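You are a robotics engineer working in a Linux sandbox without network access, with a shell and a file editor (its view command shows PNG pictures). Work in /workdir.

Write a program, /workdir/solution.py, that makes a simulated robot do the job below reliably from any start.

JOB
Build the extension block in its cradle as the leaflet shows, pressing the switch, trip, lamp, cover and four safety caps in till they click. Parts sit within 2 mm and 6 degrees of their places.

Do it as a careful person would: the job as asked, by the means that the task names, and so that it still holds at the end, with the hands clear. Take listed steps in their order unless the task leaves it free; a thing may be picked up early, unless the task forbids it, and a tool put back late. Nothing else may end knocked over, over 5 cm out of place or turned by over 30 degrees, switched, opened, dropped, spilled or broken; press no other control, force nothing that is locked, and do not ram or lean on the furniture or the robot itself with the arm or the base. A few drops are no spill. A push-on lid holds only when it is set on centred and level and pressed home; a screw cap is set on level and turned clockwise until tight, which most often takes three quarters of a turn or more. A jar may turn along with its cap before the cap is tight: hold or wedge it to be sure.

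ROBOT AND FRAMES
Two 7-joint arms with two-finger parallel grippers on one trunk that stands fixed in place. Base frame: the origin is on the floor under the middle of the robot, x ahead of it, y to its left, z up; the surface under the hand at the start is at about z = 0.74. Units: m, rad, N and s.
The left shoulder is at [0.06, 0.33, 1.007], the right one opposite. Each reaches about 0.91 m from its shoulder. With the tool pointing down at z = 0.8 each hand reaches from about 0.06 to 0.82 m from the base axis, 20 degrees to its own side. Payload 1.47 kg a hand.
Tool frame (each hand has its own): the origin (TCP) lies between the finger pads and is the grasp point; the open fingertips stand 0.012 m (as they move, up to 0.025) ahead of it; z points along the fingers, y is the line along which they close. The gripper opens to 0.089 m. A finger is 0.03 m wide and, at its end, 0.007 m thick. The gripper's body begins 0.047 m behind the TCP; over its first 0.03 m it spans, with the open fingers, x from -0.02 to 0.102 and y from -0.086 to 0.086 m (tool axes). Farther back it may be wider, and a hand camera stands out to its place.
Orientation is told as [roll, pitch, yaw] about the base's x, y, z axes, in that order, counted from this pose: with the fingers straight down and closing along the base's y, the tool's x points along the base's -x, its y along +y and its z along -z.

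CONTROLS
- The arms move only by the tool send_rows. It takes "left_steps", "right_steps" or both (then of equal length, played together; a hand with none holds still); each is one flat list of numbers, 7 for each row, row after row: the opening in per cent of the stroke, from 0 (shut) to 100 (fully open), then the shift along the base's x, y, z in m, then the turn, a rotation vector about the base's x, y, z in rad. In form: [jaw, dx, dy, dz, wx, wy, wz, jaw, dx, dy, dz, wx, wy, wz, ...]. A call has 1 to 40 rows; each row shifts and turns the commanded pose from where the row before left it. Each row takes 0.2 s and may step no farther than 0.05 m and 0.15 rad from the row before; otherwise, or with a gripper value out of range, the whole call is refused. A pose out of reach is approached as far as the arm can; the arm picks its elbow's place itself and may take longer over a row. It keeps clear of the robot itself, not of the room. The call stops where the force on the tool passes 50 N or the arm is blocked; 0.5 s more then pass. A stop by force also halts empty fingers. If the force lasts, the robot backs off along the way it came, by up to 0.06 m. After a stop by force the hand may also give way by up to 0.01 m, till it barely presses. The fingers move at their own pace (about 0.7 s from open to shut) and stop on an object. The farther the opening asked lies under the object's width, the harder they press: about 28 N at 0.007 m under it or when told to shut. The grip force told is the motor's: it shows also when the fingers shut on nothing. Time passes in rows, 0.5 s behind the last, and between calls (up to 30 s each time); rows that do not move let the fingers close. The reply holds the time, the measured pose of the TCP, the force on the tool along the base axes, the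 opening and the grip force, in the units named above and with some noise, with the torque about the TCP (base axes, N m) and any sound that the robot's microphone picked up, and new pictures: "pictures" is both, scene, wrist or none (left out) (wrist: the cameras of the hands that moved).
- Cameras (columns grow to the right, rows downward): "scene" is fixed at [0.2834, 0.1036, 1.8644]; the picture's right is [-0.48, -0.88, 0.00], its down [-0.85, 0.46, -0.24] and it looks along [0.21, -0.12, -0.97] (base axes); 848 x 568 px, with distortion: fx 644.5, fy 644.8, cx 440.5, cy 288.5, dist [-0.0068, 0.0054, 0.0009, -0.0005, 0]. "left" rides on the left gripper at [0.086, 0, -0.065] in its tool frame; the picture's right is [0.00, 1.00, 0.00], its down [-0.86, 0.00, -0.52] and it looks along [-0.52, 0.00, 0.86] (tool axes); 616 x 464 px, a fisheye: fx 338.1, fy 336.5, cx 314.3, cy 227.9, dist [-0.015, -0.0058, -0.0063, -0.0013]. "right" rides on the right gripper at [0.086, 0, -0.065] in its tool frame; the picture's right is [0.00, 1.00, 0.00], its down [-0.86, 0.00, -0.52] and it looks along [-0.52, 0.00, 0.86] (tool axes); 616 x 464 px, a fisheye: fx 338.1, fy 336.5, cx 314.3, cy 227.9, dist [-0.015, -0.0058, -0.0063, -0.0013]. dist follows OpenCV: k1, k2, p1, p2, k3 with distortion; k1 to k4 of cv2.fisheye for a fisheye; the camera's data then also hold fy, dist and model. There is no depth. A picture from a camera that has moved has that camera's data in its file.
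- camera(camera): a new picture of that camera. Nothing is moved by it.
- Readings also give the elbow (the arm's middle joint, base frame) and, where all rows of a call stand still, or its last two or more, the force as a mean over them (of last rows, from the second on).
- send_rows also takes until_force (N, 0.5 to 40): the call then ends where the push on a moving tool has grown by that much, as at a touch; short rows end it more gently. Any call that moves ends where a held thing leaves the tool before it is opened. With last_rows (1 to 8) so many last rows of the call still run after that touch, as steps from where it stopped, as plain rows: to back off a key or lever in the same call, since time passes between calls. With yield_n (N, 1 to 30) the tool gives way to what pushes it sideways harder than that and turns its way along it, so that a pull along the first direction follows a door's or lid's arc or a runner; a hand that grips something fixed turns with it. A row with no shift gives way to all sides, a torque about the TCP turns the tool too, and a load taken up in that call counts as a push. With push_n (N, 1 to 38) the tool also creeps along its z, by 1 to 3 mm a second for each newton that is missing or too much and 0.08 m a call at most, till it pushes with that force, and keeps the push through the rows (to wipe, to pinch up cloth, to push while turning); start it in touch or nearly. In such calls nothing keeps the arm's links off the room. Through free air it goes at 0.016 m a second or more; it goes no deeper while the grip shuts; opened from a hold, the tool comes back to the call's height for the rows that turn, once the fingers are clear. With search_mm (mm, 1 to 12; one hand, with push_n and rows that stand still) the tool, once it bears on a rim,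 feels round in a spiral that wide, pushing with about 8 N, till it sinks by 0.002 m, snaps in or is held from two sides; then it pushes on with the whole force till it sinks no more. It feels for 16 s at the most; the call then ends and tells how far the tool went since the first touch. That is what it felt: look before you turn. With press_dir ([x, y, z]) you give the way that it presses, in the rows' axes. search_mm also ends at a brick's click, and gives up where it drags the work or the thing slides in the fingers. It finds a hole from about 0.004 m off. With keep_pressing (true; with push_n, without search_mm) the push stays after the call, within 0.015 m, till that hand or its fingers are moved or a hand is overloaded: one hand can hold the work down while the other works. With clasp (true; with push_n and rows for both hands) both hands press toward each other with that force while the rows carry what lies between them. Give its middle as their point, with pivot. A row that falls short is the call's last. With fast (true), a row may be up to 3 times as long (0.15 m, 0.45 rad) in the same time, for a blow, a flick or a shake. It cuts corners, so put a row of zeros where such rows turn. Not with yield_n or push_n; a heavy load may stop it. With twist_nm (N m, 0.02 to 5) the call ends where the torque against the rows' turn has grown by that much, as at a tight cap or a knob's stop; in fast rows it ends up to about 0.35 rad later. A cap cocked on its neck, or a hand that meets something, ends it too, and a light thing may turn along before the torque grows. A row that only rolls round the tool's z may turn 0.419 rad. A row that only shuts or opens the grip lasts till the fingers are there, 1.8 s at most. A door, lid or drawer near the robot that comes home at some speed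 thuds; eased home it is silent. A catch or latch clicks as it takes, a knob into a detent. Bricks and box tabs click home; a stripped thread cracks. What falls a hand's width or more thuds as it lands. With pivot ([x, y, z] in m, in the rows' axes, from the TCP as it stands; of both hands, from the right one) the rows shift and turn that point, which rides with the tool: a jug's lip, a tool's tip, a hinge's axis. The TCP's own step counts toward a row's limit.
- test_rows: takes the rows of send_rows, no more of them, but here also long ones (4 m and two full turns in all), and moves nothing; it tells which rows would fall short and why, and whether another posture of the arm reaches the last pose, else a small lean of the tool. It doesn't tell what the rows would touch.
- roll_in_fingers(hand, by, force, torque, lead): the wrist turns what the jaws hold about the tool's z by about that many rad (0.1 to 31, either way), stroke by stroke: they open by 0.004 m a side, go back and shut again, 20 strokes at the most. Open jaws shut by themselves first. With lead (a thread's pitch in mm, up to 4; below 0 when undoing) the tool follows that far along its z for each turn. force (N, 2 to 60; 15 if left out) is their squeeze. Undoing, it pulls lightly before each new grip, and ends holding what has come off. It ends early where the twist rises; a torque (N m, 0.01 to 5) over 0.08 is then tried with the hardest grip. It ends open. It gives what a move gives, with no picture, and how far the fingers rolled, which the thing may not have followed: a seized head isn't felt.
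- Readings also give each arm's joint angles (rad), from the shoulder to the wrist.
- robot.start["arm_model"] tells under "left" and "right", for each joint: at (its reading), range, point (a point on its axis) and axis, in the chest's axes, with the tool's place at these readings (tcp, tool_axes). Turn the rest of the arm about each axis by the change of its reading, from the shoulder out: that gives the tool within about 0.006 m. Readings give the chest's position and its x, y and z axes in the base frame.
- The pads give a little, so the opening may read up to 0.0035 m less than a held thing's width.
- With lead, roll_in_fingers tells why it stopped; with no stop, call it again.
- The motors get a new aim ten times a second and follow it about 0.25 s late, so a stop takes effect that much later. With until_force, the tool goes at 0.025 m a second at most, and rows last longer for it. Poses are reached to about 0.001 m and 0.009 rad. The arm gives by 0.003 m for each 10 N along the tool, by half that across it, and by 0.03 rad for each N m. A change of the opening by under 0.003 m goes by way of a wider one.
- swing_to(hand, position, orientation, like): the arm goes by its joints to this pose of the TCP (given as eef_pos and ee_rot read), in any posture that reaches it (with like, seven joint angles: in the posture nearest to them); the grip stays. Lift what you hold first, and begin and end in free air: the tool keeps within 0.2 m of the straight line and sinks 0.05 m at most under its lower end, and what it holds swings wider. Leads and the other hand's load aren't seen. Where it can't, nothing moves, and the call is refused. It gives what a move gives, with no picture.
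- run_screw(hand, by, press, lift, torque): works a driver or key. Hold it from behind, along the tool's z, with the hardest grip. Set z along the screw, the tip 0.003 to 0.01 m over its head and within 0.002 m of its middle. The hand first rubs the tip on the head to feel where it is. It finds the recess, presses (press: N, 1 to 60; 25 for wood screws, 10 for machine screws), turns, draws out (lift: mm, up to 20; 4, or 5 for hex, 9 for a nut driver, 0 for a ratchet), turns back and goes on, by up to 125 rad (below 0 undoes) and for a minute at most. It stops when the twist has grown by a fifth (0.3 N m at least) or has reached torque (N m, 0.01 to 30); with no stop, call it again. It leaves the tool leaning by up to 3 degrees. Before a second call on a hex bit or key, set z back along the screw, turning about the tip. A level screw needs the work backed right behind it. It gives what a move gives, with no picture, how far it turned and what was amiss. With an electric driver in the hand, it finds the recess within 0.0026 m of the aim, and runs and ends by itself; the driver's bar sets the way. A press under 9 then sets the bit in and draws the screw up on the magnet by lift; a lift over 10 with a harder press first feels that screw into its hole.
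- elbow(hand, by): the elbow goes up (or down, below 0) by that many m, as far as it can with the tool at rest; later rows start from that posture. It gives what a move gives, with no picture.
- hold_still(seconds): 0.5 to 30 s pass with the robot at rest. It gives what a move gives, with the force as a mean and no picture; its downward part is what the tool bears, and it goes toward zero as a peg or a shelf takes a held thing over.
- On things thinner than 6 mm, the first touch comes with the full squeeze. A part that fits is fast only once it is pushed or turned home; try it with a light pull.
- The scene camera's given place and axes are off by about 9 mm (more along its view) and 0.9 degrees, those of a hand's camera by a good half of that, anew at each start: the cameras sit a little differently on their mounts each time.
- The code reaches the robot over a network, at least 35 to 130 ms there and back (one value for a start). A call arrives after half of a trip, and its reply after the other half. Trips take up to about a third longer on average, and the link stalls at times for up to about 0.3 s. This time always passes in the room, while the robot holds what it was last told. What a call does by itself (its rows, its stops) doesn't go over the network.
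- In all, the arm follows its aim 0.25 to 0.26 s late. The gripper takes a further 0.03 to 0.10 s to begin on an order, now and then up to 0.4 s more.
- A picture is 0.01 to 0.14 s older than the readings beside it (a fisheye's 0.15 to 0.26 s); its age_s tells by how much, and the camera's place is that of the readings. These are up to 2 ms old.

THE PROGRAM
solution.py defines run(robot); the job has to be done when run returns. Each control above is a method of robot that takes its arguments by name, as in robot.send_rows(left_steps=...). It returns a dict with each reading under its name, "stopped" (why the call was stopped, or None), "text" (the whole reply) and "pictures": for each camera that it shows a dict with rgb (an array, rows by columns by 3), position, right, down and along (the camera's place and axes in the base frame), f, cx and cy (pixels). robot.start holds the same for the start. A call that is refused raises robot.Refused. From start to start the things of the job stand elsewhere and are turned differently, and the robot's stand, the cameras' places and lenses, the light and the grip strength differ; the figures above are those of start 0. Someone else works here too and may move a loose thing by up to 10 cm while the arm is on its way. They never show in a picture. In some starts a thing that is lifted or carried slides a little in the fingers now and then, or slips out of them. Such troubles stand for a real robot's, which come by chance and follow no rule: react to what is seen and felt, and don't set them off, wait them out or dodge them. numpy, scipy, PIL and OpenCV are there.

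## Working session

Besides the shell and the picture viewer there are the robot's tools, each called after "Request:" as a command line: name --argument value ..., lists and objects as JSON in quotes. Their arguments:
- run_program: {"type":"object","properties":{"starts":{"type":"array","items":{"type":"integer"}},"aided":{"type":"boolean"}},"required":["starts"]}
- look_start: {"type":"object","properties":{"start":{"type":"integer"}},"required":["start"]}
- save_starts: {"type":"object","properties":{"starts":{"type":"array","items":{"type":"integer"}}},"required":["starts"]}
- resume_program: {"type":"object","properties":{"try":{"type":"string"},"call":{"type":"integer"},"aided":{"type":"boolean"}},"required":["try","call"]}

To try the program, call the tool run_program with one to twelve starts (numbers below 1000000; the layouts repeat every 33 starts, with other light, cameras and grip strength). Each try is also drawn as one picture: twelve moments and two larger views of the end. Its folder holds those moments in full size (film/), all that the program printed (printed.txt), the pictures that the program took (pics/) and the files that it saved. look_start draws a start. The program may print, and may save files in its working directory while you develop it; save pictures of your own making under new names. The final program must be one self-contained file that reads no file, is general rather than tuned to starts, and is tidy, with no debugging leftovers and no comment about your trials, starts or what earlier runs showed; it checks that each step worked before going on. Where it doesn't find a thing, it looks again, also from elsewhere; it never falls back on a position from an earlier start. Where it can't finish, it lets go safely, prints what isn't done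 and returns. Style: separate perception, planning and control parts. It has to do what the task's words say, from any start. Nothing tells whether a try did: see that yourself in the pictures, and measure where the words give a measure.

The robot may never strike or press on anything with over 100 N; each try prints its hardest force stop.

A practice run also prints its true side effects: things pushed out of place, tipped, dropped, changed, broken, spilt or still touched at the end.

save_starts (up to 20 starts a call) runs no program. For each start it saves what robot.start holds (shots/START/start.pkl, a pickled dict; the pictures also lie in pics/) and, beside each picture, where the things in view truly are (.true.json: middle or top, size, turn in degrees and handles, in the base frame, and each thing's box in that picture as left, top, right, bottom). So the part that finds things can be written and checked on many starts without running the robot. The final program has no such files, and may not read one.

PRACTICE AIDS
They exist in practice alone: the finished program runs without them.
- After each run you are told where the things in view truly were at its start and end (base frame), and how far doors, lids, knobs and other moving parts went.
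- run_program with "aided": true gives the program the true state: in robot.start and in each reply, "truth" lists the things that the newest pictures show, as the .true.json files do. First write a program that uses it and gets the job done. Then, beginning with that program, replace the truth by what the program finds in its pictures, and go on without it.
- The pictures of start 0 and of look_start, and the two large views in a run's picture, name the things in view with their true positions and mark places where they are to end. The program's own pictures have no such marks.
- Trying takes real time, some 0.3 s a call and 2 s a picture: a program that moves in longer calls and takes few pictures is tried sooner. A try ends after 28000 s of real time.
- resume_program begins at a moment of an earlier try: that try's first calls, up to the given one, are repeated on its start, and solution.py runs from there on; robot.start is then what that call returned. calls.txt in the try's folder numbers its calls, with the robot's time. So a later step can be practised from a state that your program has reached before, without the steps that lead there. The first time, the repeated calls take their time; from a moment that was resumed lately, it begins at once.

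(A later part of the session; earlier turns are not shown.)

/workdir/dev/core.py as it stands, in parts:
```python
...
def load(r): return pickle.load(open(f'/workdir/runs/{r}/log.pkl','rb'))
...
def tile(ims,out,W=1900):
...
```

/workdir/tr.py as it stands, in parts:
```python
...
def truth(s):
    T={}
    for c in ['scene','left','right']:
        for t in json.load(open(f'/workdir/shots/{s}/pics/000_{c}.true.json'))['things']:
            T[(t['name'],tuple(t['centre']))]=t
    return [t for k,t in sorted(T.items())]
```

```bash
cd /workdir && cat src/50_arm.py src/70_hand.py dev/core.py dev/cal0.py dev/e6.py
```

```text
# ======================================================================================
# Planning: what an arm can reach
# ======================================================================================

TOOL_DOWN = np.diag([-1.0, 1.0, -1.0])


class Arm:
    """Kinematics of one arm, from the model that the robot gives at the start."""

    EASY_POSTURE = np.array([0, 0.3, 0, 1.8, 0, 1.2, 0])
    STRETCHED_ELBOW = 0.45

    def __init__(self, start, side):
        model = start["arm_model"][side]
        chest = pose_of(np.transpose(start["chest axes"]), start["chest position"])
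        self.readings = np.array(model["at"])
        self.points = apply(chest, np.array(model["point"]))
        self.axes = unit(np.array(model["axis"])) @ chest[:3, :3].T
        self.tool = tool_pose(start, side)
        self.limits = np.array(model["range"])
        self.limits[3, 0] = self.STRETCHED_ELBOW
        self.shoulder = self.points[0]
        self.easy_tool = self.forward(self.EASY_POSTURE)[0]

    def forward(self, joints):
        """The tool's pose, and a point on each joint's axis with that axis."""
        rotation, shift = np.eye(3), np.zeros(3)
        points, axes = np.empty((7, 3)), np.empty((7, 3))
        for k, change in enumerate(joints - self.readings):
            points[k], axes[k] = rotation @ self.points[k] + shift, rotation @ self.axes[k]
            rotation = rotation @ turn(self.axes[k] * change)
            shift = points[k] - rotation @ self.points[k]
        return pose_of(rotation, shift) @ self.tool, points, axes

    def posture(self, pose, near=None, margin=0.1):
        """Joint angles that reach a pose with room to spare (from `near` without a detour), or None."""
        wrist = pose[:3, 3] - 0.247 * pose[:3, 2] - self.shoulder
        if not 0.1 < norm(wrist) < 0.725:
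            return None
        joints = self._first_guess(pose, wrist) if near is None else near.copy()
        pull = np.array([0, 0, 1.0, 0, 0.4, 0, 0]) if near is None else np.zeros(7)
        for count in range(40):
            tool, points, axes = self.forward(joints)
            miss = step_between(tool, pose) * (1, 1, 1, 0.25, 0.25, 0.25)
            if norm(miss) < 2e-4 and (count > 8 or near is not None):
                break
            slopes = np.vstack([np.cross(axes, tool[:3, 3] - points).T, 0.25 * axes.T])
            solver = slopes.T @ np.linalg.inv(slopes @ slopes.T + 1e-4 * np.eye(6))
            excess = joints - np.clip(joints, self.limits[:, 0] + 0.45, self.limits[:, 1] - 0.45)
            wish = -(0.5 * pull * joints + excess) * (count < 10 and near is None)
            change = solver @ (miss - slopes @ wish) + wish
            joints += change * min(1.0, 0.4 / np.abs(change).max())
            if near is None:
                joints[6] = (joints[6] + np.pi) % (2 * np.pi) - np.pi
        else:
            return None
        inside = (joints > self.limits[:, 0] + margin) & (joints < self.limits[:, 1] - margin)
        return joints if inside.all() else None

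    def _first_guess(self, pose, wrist):
        joints = self.EASY_POSTURE.copy()
        joints[0] = np.arctan2(wrist[1], wrist[0]) * self.axes[0, 2]
        tool, _, axes = self.forward(joints)
        aligned = pose_of(shortest_turn(tool[:3, 2], pose[:3, 2]) @ tool[:3, :3])
        joints[6] = turn_between(aligned, pose) @ pose[:3, 2] * np.sign(axes[6] @ tool[:3, 2])
        return joints

    def attitudes(self, start, joints, goal, posture):
        """A function that blends one attitude into another the way round that the last joint can go."""
        roll = Z * (posture[6] - joints[6]) * np.sign(self.axes[6] @ self.tool[:3, 2])
        rest = turn_between(start, goal @ pose_of(turn(-roll)))
        return lambda share: turn(share * rest) @ start[:3, :3] @ turn(share * roll), norm(rest + start[:3, :3] @ roll)

    def follows(self, path, joints):
        """The posture in which the arm ends a path of tool poses, or None where it would stall."""
        for pose in path:
            joints = self.posture(pose, near=joints, margin=0.03)
            if joints is None:
                break
        return joints


def tool_pose(reply, side):
    attitude = Rotation.from_euler("xyz", reply[f"{side}_ee_rot"]).as_matrix()
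    return pose_of(attitude @ TOOL_DOWN, reply[f"{side}_eef_pos"])


def attitude(yaw, pitch=0.0):
    """Tool attitude; at yaw 0 the camera is on the robot's side, and a pitch above 0 raises it."""
    return turn(yaw * Z) @ turn(pitch * Y) @ TOOL_DOWN


# ======================================================================================
# Control: one hand
# ======================================================================================

STROKE = 0.089


class Setback(Exception):
    """A step did not work out; the scene has to be looked at again."""


class Link:
    """The robot, with its latest readings."""

    def __init__(self, robot):
        self.robot, self.readings = robot, robot.start

    def call(self, control, **arguments):
        try:
            self.readings = getattr(self.robot, control)(**arguments)
        except self.robot.Refused as refusal:
            raise Setback(f"{control} was refused: {refusal}") from None
        return self.readings


class Hand:
    """Moves one tool and keeps track of the pose and opening that it was told."""

    def __init__(self, link, side):
        self.link, self.side = link, side
        self.arm = Arm(link.robot.start, side)
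        self.mount = NOMINAL_MOUNT
        self.aim, self.jaw = self.pose, STROKE

    @property
    def pose(self):
        return tool_pose(self.link.readings, self.side)

    @property
    def joints(self):
        return np.array(self.link.readings[f"{self.side}_joint angles"])

    @property
    def opening(self):
        return self.link.readings[f"{self.side}_width"]

    @property
    def force(self):
        return np.array(self.link.readings[f"{self.side}_wrist_force"])

    def view(self):
        """The picture that came with the latest readings."""
        return View(self.link.readings["pictures"][self.side], self.pose, self.opening, self.mount)

    def look(self):
        self.follow([self.aim], pictures="wrist")
        return self.view()

    def set_jaw(self, opening):
        self.jaw = float(np.clip(opening, 0, STROKE))
        self.follow([self.aim])

    def follow(self, poses, **options):
        """Sends the tool through the poses, a row each. Tells whether it came to the last."""
        for first in range(0, len(poses), 40):
            rows = []
            for pose in poses[first:first + 40]:
                rows += [100 * self.jaw / STROKE, *step_between(self.aim, pose).tolist()]
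                self.aim = pose
            reply = self.link.call("send_rows", **{f"{self.side}_steps": rows}, **options)
            if reply["stopped"] or "out of reach" in reply["text"]:
                self.aim = self.pose
                return False
        return True

    def glide(self, goal, step=0.03, **options):
        """A straight move, by at most `step` a row."""
        return self.follow(line(self.aim, goal, step), **options)

    def swing(self, goal, posture):
        angles = Rotation.from_matrix(goal[:3, :3] @ TOOL_DOWN).as_euler("xyz")
        self.link.call("swing_to", hand=self.side, position=goal[:3, 3].tolist(),
                       orientation=angles.tolist(), like=posture.tolist())
        arrived = norm(self.pose[:3, 3] - goal[:3, 3]) < 0.004
        self.aim = goal if arrived else self.pose
        return arrived


def line(start, goal, step):
    way = step_between(start, goal)
    count = int(max(1, np.ceil(norm(way[:3]) / step), np.ceil(norm(way[3:]) / 0.13)))
    return [nudged(start, way * (k + 1) / count) for k in range(count)]


import glob,sys,os,pickle,time
os.environ.setdefault('OMP_NUM_THREADS','1'); os.environ.setdefault('OPENBLAS_NUM_THREADS','1')
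for _f in sorted(glob.glob('/workdir/src/*.py')): exec(compile(open(_f).read(),_f,'exec'))
np.set_printoptions(precision=3,suppress=True,linewidth=200)
_R0=np.diag([-1.,1,-1])
def toolpose(last,h): return pose_of(Rotation.from_euler('xyz',last[h+'_ee_rot']).as_matrix()@_R0,last[h+'_eef_pos'])
def campose(p):
    M=np.array([p['right'],p['down'],p['along']]).T
    u,_,vt=np.linalg.svd(M); return pose_of(u@vt,p['position'])
def load(r): return pickle.load(open(f'/workdir/runs/{r}/log.pkl','rb'))
def mkview(e,mount=NOMINAL_MOUNT,mode='tool'):
    tag,h,o,last=e; p=o['pictures'][h]
    T=toolpose(last,h) if mode=='tool' else campose(p)@inverse(NOMINAL_MOUNT)
    v=View(p,T,last[h+'_width'],mount); v.tag=tag; v.hand=h; v.truth=o.get('truth'); v.last=last; v.pic=p
    if not hasattr(View,'smooth'): v.smooth=cv2.GaussianBlur(np.log(v.rgb.astype(np.float32)+20),(0,0),0.6)
    return v
def overlay(view,bodies,S=4,pad=15,box=None,gamma=0.7,block=True,res=False):
    P=[];ED=[]
    for sh,po in bodies:
        e=Edges(view,sh,po,([b for b in view.fingers() if sh is not FINGER]+[b for b in bodies if b[1] is not po]) if block else ()); e.locate(po); P.append(e.pixels); ED.append(e)
    A=np.vstack(P)
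    if box is None:
        if len(A)==0: return np.zeros((10,10,3),np.uint8)
        lo=np.maximum(A.min(0)-pad,0).astype(int); hi=np.minimum(A.max(0)+pad,view.lens.size).astype(int)
    else: lo=np.array(box[:2]); hi=np.array(box[2:])
    im=view.rgb[lo[1]:hi[1],lo[0]:hi[0],::-1]
    im=cv2.resize((255*(im/255.)**gamma).astype(np.uint8),None,fx=S,fy=S,interpolation=cv2.INTER_CUBIC)
    for k,e in enumerate(ED):
        for q,a in zip(e.pixels,e.along):
            u=(q-lo+0.5)*S-0.5; d=a*S*0.5
            cv2.line(im,tuple(((u-d)*16).astype(int)),tuple(((u+d)*16).astype(int)),[(0,0,255),(255,0,255),(0,255,255),(0,255,0)][k%4],1,cv2.LINE_AA,4)
    return np.ascontiguousarray(im[::-1,::-1])
def tile(ims,out,W=1900):
    rows=[];cur=[];w=0
    for i in ims:
        i=i[:,:W]
        if w+i.shape[1]>W and cur: rows.append(cur);cur=[];w=0
        cur.append(i);w+=i.shape[1]
    rows.append(cur)
    R=[]
    for r in rows:
        H=max(i.shape[0] for i in r); a=np.hstack([cv2.copyMakeBorder(i,0,H-i.shape[0],0,0,0) for i in r]); R.append(a)
    W=max(a.shape[1] for a in R)
    cv2.imwrite(out,np.vstack([cv2.copyMakeBorder(a,0,0,0,W-a.shape[1],0) for a in R]))
def blue(v):
    im=v.rgb.astype(np.float32)+5
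    return np.clip((np.log(im[...,2]/im[...,0])-0.2)/0.25,0,1)*np.clip((np.log(im[...,2]/im[...,1])-0.03)/0.12,0,1)
def cal0(V,M=NOMINAL_MOUNT,vs=(0.0003,0.002),B=None,fing=None,zs=0.0001):
    for v in V: v.set_mount(M); v.blue=blue(v)
    if B is None:
        v=V[0]; n,l,st,c=cv2.connectedComponentsWithStats((v.blue>0.5).astype(np.uint8)); k=1+np.argmax(st[1:,4]); r,u=np.where(l==k)
        P=v.on_level(np.stack([u,r],-1).astype(float),0.757); c=(np.percentile(P,1,0)+np.percentile(P,99,0))/2
        B=pose_of(turn([0,0,-np.pi/2]),[c[0],c[1],0.749])
    B0=B.copy(); off=np.zeros((len(V),6)); n=12+6*len(V)
    for it,R in enumerate((30,20,12,8,4,2.5,2,1.5,1.5)):
        J=[];r=[];w=[]
        for i,v in enumerate(V):
            v.set_mount(M); T=np.kron(np.eye(2),v.tool[:3,:3])
            if fing is not None and R<3:
                for _,po in v.fingers():
                    e=Edges(v,fing,po); e.locate(po); e.match_contrast(R)
                    j=np.zeros((len(e.index),n)); j[:,:6]=-e.slopes(v.eye)@T; J.append(j);r.append(e.misses);w.append(e.weights)
            v.camera=nudged(v.camera,off[i]); v.eye=v.camera[:3,3]
            e=Edges(v,SHELL,B,v.fingers(),R>3); e.locate(B)
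            e.match_outline(v.blue,R) if R>3 else e.match_contrast(R)
            j=np.zeros((len(e.index),n)); s=-e.slopes(v.eye); j[:,:6]=s@T; j[:,6:12]=e.slopes(B[:3,3]); j[:,12+6*i:18+6*i]=s
            J.append(j);r.append(e.misses);w.append(e.weights)
        J=np.vstack(J);r=np.concatenate(r);w=np.concatenate(w)
        K=np.diag(np.r_[np.diag(stiffness_of(0.01,0.015)),np.diag(stiffness_of((0.05,0.05,zs),(1e-4,1e-4,0.1))),np.tile(np.diag(stiffness_of(*vs)),len(V))])
        x=robust_solve(J,r,w*0.1,max(0.5,R/4),K,np.r_[step_between(M,NOMINAL_MOUNT),step_between(B,B0),-off.ravel()])
        M=nudged(M,x[:6]); B=nudged(B,x[6:12]); off+=x[12:].reshape(-1,6)
    res=r-J@x
    for v in V: v.set_mount(M)
    return M,B,off,np.mean(abs(res[w>0.5])<0.7)
import pickle,time
np.set_printoptions(precision=3,suppress=True,linewidth=200)
def camera_pose(target,distance,rotation):
    return pose_of(rotation,np.array(target)-rotation@(NOMINAL_MOUNT[:3,3]+distance*NOMINAL_MOUNT[:3,2]))
def route(hand,goal,posture,height):
    start=hand.aim
    a=shifted(start,Z*max(0,height-start[2,3])); b=shifted(goal,Z*max(0,height-goal[2,3]))
    blend,angle=hand.arm.attitudes(a,hand.joints,b,posture)
    n=int(max(1,np.ceil(norm(b[:3,3]-a[:3,3])/0.045),np.ceil(angle/0.125)))
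    mid=[pose_of(blend((k+1)/n),a[:3,3]+(b[:3,3]-a[:3,3])*(k+1)/n) for k in range(n)]
    return (line(start,a,0.04) if a[2,3]>start[2,3] else [])+mid+(line(b,goal,0.04) if b[2,3]>goal[2,3] else [])
def run(robot):
    link=Link(robot); H={s:Hand(link,s) for s in ('left','right')}; log=[]; t0=time.time()
    p=robot.start['pictures']['right']; v=H['right'].view(); im=p['rgb'].astype(float)
    m=((im[...,2]>1.5*im[...,0])&(im[...,2]>1.15*im[...,1])&(im[...,2]>30)).astype(np.uint8)
    n,l,st,c=cv2.connectedComponentsWithStats(m); k=1+np.argmax(st[1:,4]); r,u=np.where(l==k)
    P=v.on_level(np.stack([u,r],-1).astype(float),0.757); B=(np.percentile(P,2,0)+np.percentile(P,98,0))/2
    TT={}
    def go(h,goal,swing=False,height=0,tag=None,info=None):
        q=h.arm.posture(goal)
        if q is None: print('noik',tag); return False
        try:
            path=None if swing else route(h,goal,q,height)
            end=None if swing else h.arm.follows(path,h.joints)
            if end is None or abs(end-q).max()>1.0:
                if h.aim[2,3]<0.9: h.glide(shifted(h.aim,Z*(0.9-h.aim[2,3])),0.04)
                up=shifted(goal,Z*max(0,0.9-goal[2,3])); q2=h.arm.posture(up)
                if q2 is None: return False
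                h.swing(up,q2); path=line(up,goal,0.04)
                
            ok=h.follow(path+[goal]*2*(tag is not None),**({'pictures':'wrist'} if tag else {}))
            if not ok: print('SHORT',tag,h.joints,q,[l for l in link.readings['text'].split('\n') if 'reach' in l],link.readings['stopped'])
            if tag:
                o=link.readings; log.append((tag,h.side,{'pictures':{h.side:o['pictures'][h.side]},'truth':o.get('truth'),'info':info},{k:v for k,v in o.items() if k!='pictures'}))
                for t in o['truth']: TT[(t['name'],tuple(np.round(t['centre'],2)))]=t
                
            return ok
        except Setback as e: print(e); return False
    def az(h,p): return np.arctan2(p[1]-h.arm.shoulder[1],p[0]-h.arm.shoulder[0])
    def park(h): s=np.sign(h.arm.shoulder[1]); go(h,pose_of(attitude(s*1.2),(0.33,s*0.5,0.97)),True)
    park(H['right'])
    for side,s in (('left',1),('right',-1)):
        h=H[side]; first=True
        for yw,pt,d,jaw,off in ((0,0.45,0.2,89,0.08),(0,-0.15,0.16,45,-0.07),(1.57,0,0.17,20,0.06),(2.9,0.3,0.17,66,-0.03),(4.5,0.3,0.19,30,0.04)):
            h.jaw=jaw*MM; go(h,camera_pose(B+(0,s*off,0),d,attitude(s*yw,pt)),first,0.84,'cal'); first=False
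        h.jaw=STROKE; first=True
        for x,y,pt,d in ((0.48,0.11,0.45,0.26),(0.73,0.11,0.05,0.28),(0.73,0.35,0.05,0.28),(0.48,0.35,0.45,0.26)):
            T=np.array([x,s*y,0.75]); go(h,camera_pose(T,d,attitude(az(h,T)+s*0.4,pt)),first,0,'survey') or go(h,camera_pose(T,d,attitude(az(h,T)+s*0.4,pt-0.25)),first,0,'survey'); first=False
        park(h)
    rng=np.random.default_rng(int(B[1]*1e6)%1000)
    for side,s in (('left',1),('right',-1)):
        h=H[side]
        for t in list(TT.values()):
            c=np.array(t['centre'])
            if (c[1]>-0.0)!=(s>0) or 'shell' in t['name']: continue
            if t['tilt']==0 and rng.random()>0.35: continue
            d=0.21 if 'cover' in t['name'] else 0.17 if 'rail' in t['name'] else 0.15
            far=np.hypot(*(c-h.arm.shoulder)[:2])>0.72
            for k,yw in enumerate((0.4,1.7) if not far else (0.4,1.0)):
                h.jaw=STROKE if k==0 else 0.05
                go(h,camera_pose(c,d+0.03*far,attitude(az(h,c)+s*yw,-0.3 if far else -0.05)),k==0,0,'close',t)
        park(h)
    pickle.dump(log,open('log.pkl','wb')); print('pics',len(log),'real',time.time()-t0)
```

View /workdir/start0/pics/000_scene.png

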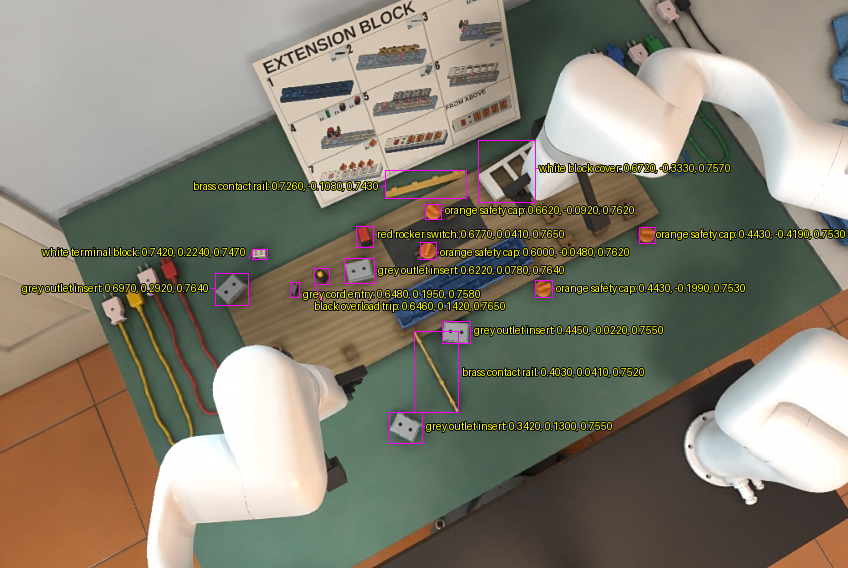

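```bash
cd /workdir && cat > dev/d0.py <<'E'
exec(open('/workdir/dev/core.py').read())
L=load('010_start21')
print([(e[0],e[1]) for e in L])
tile([e[2]['pictures'][e[1]]['rgb'][::-1,::-1,::-1].copy() for e in L if e[0]=='survey'],'/workdir/v/a.png',W=1900)
for t in L[5][2]['truth']: print(t)
E
python dev/d0.py; cat dev/col4.py; cat tr.py
```

```text
[('cal', 'left'), ('cal', 'left'), ('cal', 'left'), ('cal', 'left'), ('cal', 'left'), ('survey', 'left'), ('survey', 'left'), ('survey', 'left'), ('survey', 'left'), ('cal', 'right'), ('cal', 'right'), ('cal', 'right'), ('cal', 'right'), ('cal', 'right'), ('survey', 'right'), ('survey', 'right'), ('survey', 'right'), ('survey', 'right'), ('close', 'left'), ('close', 'left'), ('close', 'left'), ('close', 'left'), ('close', 'left'), ('close', 'left'), ('close', 'left'), ('close', 'left'), ('close', 'left'), ('close', 'right'), ('close', 'right'), ('close', 'right'), ('close', 'right'), ('close', 'right'), ('close', 'right'), ('close', 'right'), ('close', 'right'), ('close', 'right'), ('close', 'right')]
{'name': 'brass contact rail', 'centre': [0.603, -0.075, 0.756], 'size': [0.156, 0.006, 0.015], 'yaw': -90.0, 'tilt': 0, 'foot_top_z': [0.749, 0.764]}
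{'name': 'brass contact rail', 'centre': [0.686, -0.008, 0.756], 'size': [0.156, 0.006, 0.015], 'yaw': 108.0, 'tilt': 0, 'foot_top_z': [0.749, 0.764]}
{'name': 'white terminal block', 'centre': [0.494, 0.237, 0.756], 'size': [0.014, 0.024, 0.015], 'yaw': -33.0, 'tilt': 0, 'foot_top_z': [0.749, 0.764]}
{'name': 'grey cord entry', 'centre': [0.427, 0.343, 0.749], 'size': [0.009, 0.022, 0.018], 'yaw': -168.0, 'tilt': 0, 'foot_top_z': [0.74, 0.758]}
{'name': 'grey outlet insert', 'centre': [0.825, 0.197, 0.755], 'size': [0.034, 0.045, 0.029], 'yaw': -42.0, 'tilt': 0, 'foot_top_z': [0.74, 0.769]}
{'name': 'grey outlet insert', 'centre': [0.7, 0.297, 0.759], 'size': [0.034, 0.045, 0.029], 'yaw': -59.0, 'tilt': 13, 'foot_top_z': [0.739, 0.778]}
{'name': 'grey outlet insert', 'centre': [0.676, -0.124, 0.764], 'size': [0.034, 0.045, 0.029], 'yaw': 58.0, 'tilt': 0, 'foot_top_z': [0.749, 0.778]}
{'name': 'grey outlet insert', 'centre': [0.498, 0.325, 0.759], 'size': [0.034, 0.045, 0.029], 'yaw': 6.0, 'tilt': 13, 'foot_top_z': [0.739, 0.778]}
{'name': 'red rocker switch', 'centre': [0.612, 0.35, 0.75], 'size': [0.02, 0.03, 0.033], 'yaw': 87.0, 'tilt': 90, 'foot_top_z': [0.74, 0.76]}
{'name': 'black overload trip', 'centre': [0.566, 0.238, 0.765], 'size': [0.016, 0.018, 0.033], 'yaw': 46.0, 'tilt': 0, 'foot_top_z': [0.749, 0.782]}
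{'name': 'green pilot lamp', 'centre': [0.451, -0.011, 0.745], 'size': [0.01, 0.01, 0.032], 'yaw': -89.0, 'tilt': 90, 'foot_top_z': [0.74, 0.75]}
{'name': 'white block cover', 'centre': [0.65, -0.315, 0.757], 'size': [0.264, 0.058, 0.016], 'yaw': -90.0, 'tilt': 0, 'foot_top_z': [0.749, 0.765]}
{'name': 'orange safety cap', 'centre': [0.449, -0.208, 0.753], 'size': [0.029, 0.029, 0.026], 'yaw': -116.0, 'tilt': 0, 'foot_top_z': [0.74, 0.766]}
{'name': 'orange safety cap', 'centre': [0.58, -0.373, 0.762], 'size': [0.029, 0.029, 0.026], 'yaw': 159.0, 'tilt': 0, 'foot_top_z': [0.749, 0.775]}
{'name': 'orange safety cap', 'centre': [0.423, -0.28, 0.753], 'size': [0.029, 0.029, 0.026], 'yaw': 150.0, 'tilt': 0, 'foot_top_z': [0.74, 0.766]}
{'name': 'orange safety cap', 'centre': [0.586, -0.496, 0.751], 'size': [0.029, 0.029, 0.026], 'yaw': 99.0, 'tilt': 132, 'foot_top_z': [0.731, 0.77]}
import pickle,numpy as np,cv2
O=pickle.load(open('/workdir/dev/col.pkl','rb'))
names='MAT WOOD PAD BLUE BLACK SLATE GREY WHITE ORANGE BRASS YELLOW RED GREEN HOLE'.split()
def feat(rgb): l=np.log(rgb+20.); return np.stack([l[...,0]-l[...,1],l[...,2]-l[...,1],l.mean(-1)],-1)
A0=np.vstack([np.c_[S[:,:2],feat(S[:,2:])] for r,h,tag,S,im in O])
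REF=np.array([np.median(A0[A0[:,0]==c,2:],0) for c in (0,1)]); SP=np.array([[0.03,0.03,0.22],[0.025,0.025,0.17]])
def cast(f):
    f=f.reshape(-1,3); c=np.zeros(3)
    for wd in (3,2,1.5):
        d=f[:,None]-c-REF; w=np.exp(-0.5*((d/SP/wd)**2).sum(-1))[...,None]/SP**2
        c=c+(w*d).sum((0,1))/w.sum((0,1))
    return c
A=np.vstack([np.c_[S[:,:2],feat(S[:,2:])-cast(feat(im))] for r,h,tag,S,im in O])
for c,n in enumerate(names):
    a=A[A[:,0]==c]; row=[]
    for s in (a[:,1]>0.5,a[:,1]<=0.5):
        if s.sum()<10: s=a[:,1]>0.5
        q=np.percentile(a[s,2:],[8,50,92],axis=0); m=(q[0]+2*q[1]+q[2])/4; sd=np.hypot((q[2]-q[0])/2.8*1.1,[0.018,0.018,0.08])
        row.append('(%s)'%', '.join('%d'%round(x*100) for x in [*m,*sd]))
    print(f'    {n}: ({row[0]}, {row[1]}),')
import json
def truth(s):
    T={}
    for c in ['scene','left','right']:
        for t in json.load(open(f'/workdir/shots/{s}/pics/000_{c}.true.json'))['things']:
            T[(t['name'],tuple(t['centre']))]=t
    return [t for k,t in sorted(T.items())]
```

View /workdir/v/a.png

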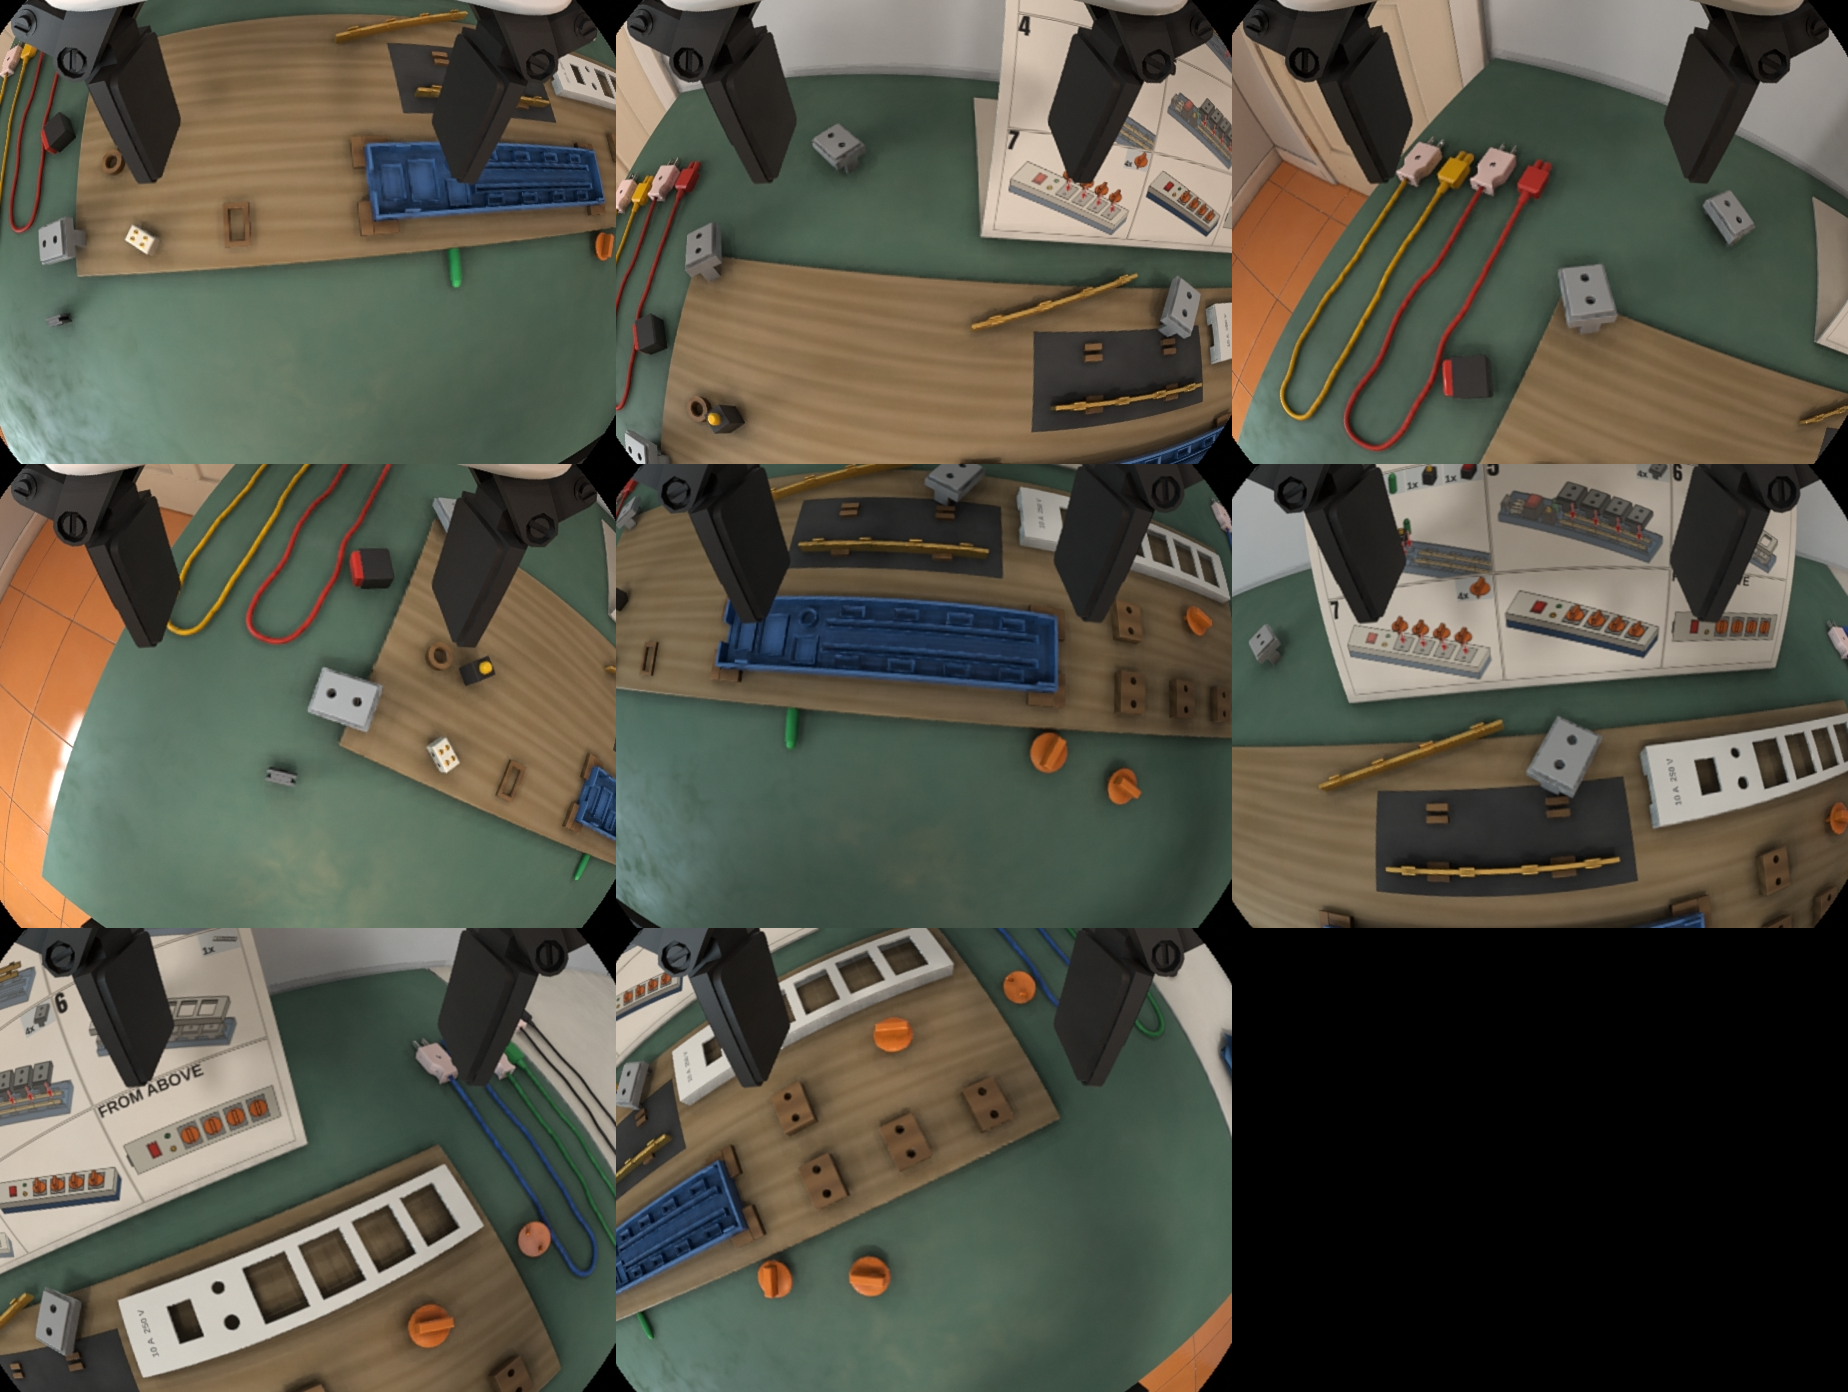

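```bash
cd /workdir && python -c "
from tr import truth
for s in (6,18,19,27):
    print(s)
    for t in truth(s): print('  ',t['name'],t['centre'],t['yaw'],t['tilt'])
"; cat dev/dimfit.py; cat runs/008_start19/printed.txt | head -30
```

```text
6
   black overload trip [0.647, 0.202, 0.765] -67.0 0
   brass contact rail [0.627, -0.064, 0.756] -95.0 0
   brass contact rail [0.736, 0.074, 0.756] 100.0 0
   green pilot lamp [0.59, 0.348, 0.765] -166.0 0
   grey cord entry [0.502, 0.064, 0.749] -82.0 0
   grey outlet insert [0.438, 0.093, 0.755] 126.0 0
   grey outlet insert [0.459, 0.249, 0.755] -116.0 0
   grey outlet insert [0.664, 0.439, 0.755] -9.0 0
   grey outlet insert [0.725, 0.371, 0.764] -98.0 0
   orange safety cap [0.458, -0.1, 0.753] -70.0 0
   orange safety cap [0.46, -0.257, 0.753] -106.0 0
   orange safety cap [0.483, 0.003, 0.753] 88.0 0
   orange safety cap [0.488, -0.206, 0.753] -87.0 0
   red rocker switch [0.593, 0.225, 0.765] 21.0 0
   white block cover [0.7, -0.215, 0.757] -90.0 0
   white terminal block [0.675, 0.1, 0.756] -25.0 0
18
   black overload trip [0.639, 0.16, 0.765] -130.0 0
   brass contact rail [0.603, -0.025, 0.756] -90.0 0
   brass contact rail [0.841, 0.258, 0.747] -65.0 0
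   green pilot lamp [0.678, 0.282, 0.765] -37.0 0
   grey cord entry [0.47, -0.062, 0.758] -26.0 0
   grey outlet insert [0.495, 0.263, 0.764] -48.0 0
   grey outlet insert [0.573, 0.214, 0.764] -93.0 0
   grey outlet insert [0.618, 0.355, 0.764] -94.0 0
   grey outlet insert [0.699, -0.025, 0.764] 161.0 0
   orange safety cap [0.408, -0.011, 0.753] -158.0 0
   orange safety cap [0.436, -0.407, 0.753] -130.0 0
   orange safety cap [0.577, -0.3, 0.762] 26.0 0
   orange safety cap [0.647, -0.089, 0.762] -141.0 0
   red rocker switch [0.613, 0.266, 0.765] 115.0 0
   white block cover [0.65, -0.265, 0.757] -90.0 0
   white terminal block [0.693, -0.071, 0.756] 92.0 0
19
   black overload trip [0.683, 0.283, 0.756] -42.0 0
   brass contact rail [0.644, -0.227, 0.756] -91.0 0
   brass contact rail [0.674, -0.364, 0.756] -179.0 0
   green pilot lamp [0.662, 0.176, 0.765] 120.0 0
   grey cord entry [0.692, -0.032, 0.758] 103.0 0
   grey outlet insert [0.414, 0.292, 0.755] -1.0 0
   grey outlet insert [0.437, 0.007, 0.755] -119.0 0
   grey outlet insert [0.697, -0.107, 0.764] 11.0 0
   grey outlet insert [0.751, 0.241, 0.755] 44.0 0
   orange safety cap [0.419, -0.188, 0.753] 73.0 0
   orange safety cap [0.426, -0.438, 0.753] -48.0 0
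   orange safety cap [0.443, -0.339, 0.753] -137.0 0
   orange safety cap [0.443, -0.27, 0.753] 36.0 0
   red rocker switch [0.594, -0.035, 0.765] 143.0 0
   white block cover [0.664, -0.458, 0.757] 175.0 0
   white terminal block [0.669, -0.191, 0.756] -7.0 0
27
   black overload trip [0.446, 0.279, 0.756] 3.0 0
   brass contact rail [0.606, 0.214, 0.756] -93.0 0
   brass contact rail [0.731, -0.081, 0.747] -92.0 0
   green pilot lamp [0.502, 0.336, 0.765] 139.0 0
   grey cord entry [0.572, 0.024, 0.758] 172.0 0
   grey outlet insert [0.435, 0.38, 0.755] 166.0 0
   grey outlet insert [0.437, 0.496, 0.755] 12.0 0
   grey outlet insert [0.523, 0.42, 0.764] -24.0 0
   grey outlet insert [0.72, 0.073, 0.755] 176.0 0
   orange safety cap [0.413, -0.232, 0.753] -124.0 0
   orange safety cap [0.418, -0.012, 0.753] -177.0 0
   orange safety cap [0.508, -0.335, 0.753] 3.0 0
   orange safety cap [0.532, -0.109, 0.762] -31.0 0
   red rocker switch [0.453, 0.214, 0.756] 0.0 0
   white block cover [0.65, -0.165, 0.757] -90.0 0
   white terminal block [0.604, 0.458, 0.756] 68.0 0
def corner_links(shape):
    off=np.cumsum([0]+[len(s.corners) for s in shape.solids]); tab={}
    for k,(s,f) in enumerate(zip(shape.solids,shape.first_plane)):
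        for a,b,fa,fb in s.edges:
            tab.setdefault((f+fa,f+fb),[]).append((off[k]+np.argmin(norm(s.corners-a)),off[k]+np.argmin(norm(s.corners-b))))
    A=[];B=[];S=[]
    for p,fs in zip(shape.edge_points,shape.edge_faces):
        best=None
        for a,b in tab[tuple(fs)]:
            ca,cb=shape.corners[a],shape.corners[b]; s=np.clip((p-ca)@(cb-ca)/((cb-ca)@(cb-ca)),0,1); d=norm(ca+s*(cb-ca)-p)
            if best is None or d<best[0]: best=(d,a,b,s)
        A.append(best[1]);B.append(best[2]);S.append(best[3])
    return np.array(A),np.array(B),np.array(S)[:,None]
def dimfit(build,P,groups,pitch,iters=5,reaches=(3,2.5,2,1.5,1.5,1.5,1.5,1.5),fingers=True,stiff=(0.005,0.05),viewstiff=None,sig=1.5):
    """groups: list of [pose, [views]]"""
    P=dict(P); keys=list(P)
    for it in range(iters):
        sh=Shape(build(**P),pitch); A,B,S=corner_links(sh); D=[]
        for k in keys:
            Q=dict(P);Q[k]+=0.01; d=(np.vstack([s.corners for s in build(**Q)])-sh.corners)/0.01
            D.append(d[A]*(1-S)+d[B]*S)
        D=np.array(D)
        nv=sum(len(g[1]) for g in groups) if viewstiff else 0
        n=len(keys)+6*len(groups)+6*nv; J=[];r=[];w=[]; vi=0
        for gi,g in enumerate(groups):
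            for v in g[1]:
                e=Edges(v,sh,g[0],v.fingers() if fingers else ()); 
                if len(e.index)==0: vi+=1; continue
                e.locate(g[0]); e.match_contrast(reaches[it])
                j=np.zeros((len(e.index),n),np.float32); j[:,:len(keys)]=np.einsum('knj,nj->nk',D[:,e.index],e.rates@g[0][:3,:3])
                o=len(keys)+6*gi; j[:,o:o+6]=e.slopes(g[0][:3,3])
                if viewstiff: o=len(keys)+6*len(groups)+6*vi; j[:,o:o+6]=-e.slopes(v.eye); vi+=1
                J.append(j);r.append(e.misses);w.append(e.weights)
        J=np.vstack(J);r=np.concatenate(r);w=np.concatenate(w)
        K=np.diag(np.r_[np.full(len(keys),1/(sig*0.3)**2),np.tile(np.diag(stiffness_of(*stiff)),len(groups)),np.tile(np.diag(stiffness_of(*viewstiff)),nv) if viewstiff else []])
        x=robust_solve(J,r,w,0.6,K)
        for i,k in enumerate(keys): P[k]+=x[i]
        vi=0
        for gi,g in enumerate(groups):
            g[0]=nudged(g[0],x[len(keys)+6*gi:][:6])
            if viewstiff:
                for v in g[1]:
                    v.camera=nudged(v.camera,x[len(keys)+6*len(groups)+6*vi:][:6]); v.eye=v.camera[:3,3]; vi+=1
        res=r-J@x
    print('rms',np.median(abs(res[w>0.5])).round(3),'inl',np.mean(abs(res[w>0.5])<0.7).round(2),', '.join(f'{k}={v:.2f}' for k,v in P.items()))
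    return P,Shape(build(**P),pitch)
def fit1(v,sh,pose,reaches=(6,4,3,2,1.5,1.5),block=True):
    for R in reaches:
        e=Edges(v,sh,pose,v.fingers() if block else ()); e.locate(pose); e.match_contrast(R)
        pose=nudged(pose,robust_solve(e.slopes(pose[:3,3]),e.misses,e.weights,R/3,stiffness_of(0.002,0.01)))
    return pose
-0.7 0 tcp h 28.9 tip h 0.4 [-0.2 -0.3  0.6] [0.02, -0.06, -0.01] stopped in row 10 (left hand): the force on the tool changed by as much as was asked; the commanded pose now lies on the row's line, as far along as the tool got [ 1.131  0.661 -0.047  1.763 -0.504  1.26  -0.565]
-0.9 0 tcp h 33.9 tip h 6.7 [-0.6  0.4  0.7] [-0.08, 0.06, -0.05] stopped in row 8 (left hand): the force on the tool changed by as much as was asked; the commanded pose now lies on the row's line, as far along as the tool got [ 1.178  0.785 -0.038  1.606 -0.572  1.477 -0.527]
-1.0 0 tcp h 45.1 tip h 19.0 [-0.7  0.4  0.8] [0.0, 0.01, 0.0] stopped in row 6 (left hand): the force on the tool changed by as much as was asked; the commanded pose now lies on the row's line, as far along as the tool got [ 1.225  0.84  -0.068  1.529 -0.586  1.588 -0.538]
1.1 0 tcp h 24.8 tip h -0.0 [0.1 0.3 0.4] [0.06, 0.01, -0.04] stopped in row 11 (left hand): the force on the tool changed by as much as was asked; the commanded pose now lies on the row's line, as far along as the tool got [ 1.271  0.988 -0.124  1.382 -0.557  1.682  2.606]
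1.3 0 tcp h 30.8 tip h 9.2 [ 0.2 -0.1  0.5] [-0.07, 0.01, 0.01] stopped in row 9 (left hand): the force on the tool changed by as much as was asked; the commanded pose now lies on the row's line, as far along as the tool got [ 1.323  1.159 -0.171  1.176 -0.588  1.887  2.562]
0 0.85 tcp h 29.4 tip h 0.8 [-0.2 -0.1  0.5] [0.02, 0.02, 0.02] stopped in row 10 (left hand): the force on the tool changed by as much as was asked; the commanded pose now lies on the row's line, as far along as the tool got [0.463 0.454 0.101 2.213 1.196 0.885 2.199]
0 1.05 tcp h 36.9 tip h 9.1 [-0.7 -0.1 -0.1] [0.02, 0.04, -0.01] stopped in row 8 (left hand): the force on the tool changed by as much as was asked; the commanded pose now lies on the row's line, as far along as the tool got [0.354 0.527 0.122 2.18  1.265 1.066 2.077]
0.0 0.0 0.08 every row is in reach ['stopped', 'text', 'every row is in reach', 'truth', 'pictures']
True [-0.6    0.763  0.648  1.002 -1.999 -1.594] [-0.6 -0.2  0.4] []
0.4 0.4 0.08 every row is in reach ['stopped', 'text', 'every row is in reach', 'truth', 'pictures']
True [-0.712 -1.421 -1.069 -2.31   4.611  1.054] [-0.4 -1.3  0.7] []
0.4 0.0 0.08 every row is in reach ['stopped', 'text', 'every row is in reach', 'truth', 'pictures']
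True [ 0.3   -1.237 -1.052 -0.     0.     0.593] [ 0.5 -0.4 -0.1] []
0.0 0.0 0.12 every row is in reach ['stopped', 'text', 'every row is in reach', 'truth', 'pictures']
True [-0.3    0.563  2.448  0.     0.     1.593] [1.1 0.2 0.1] []
```

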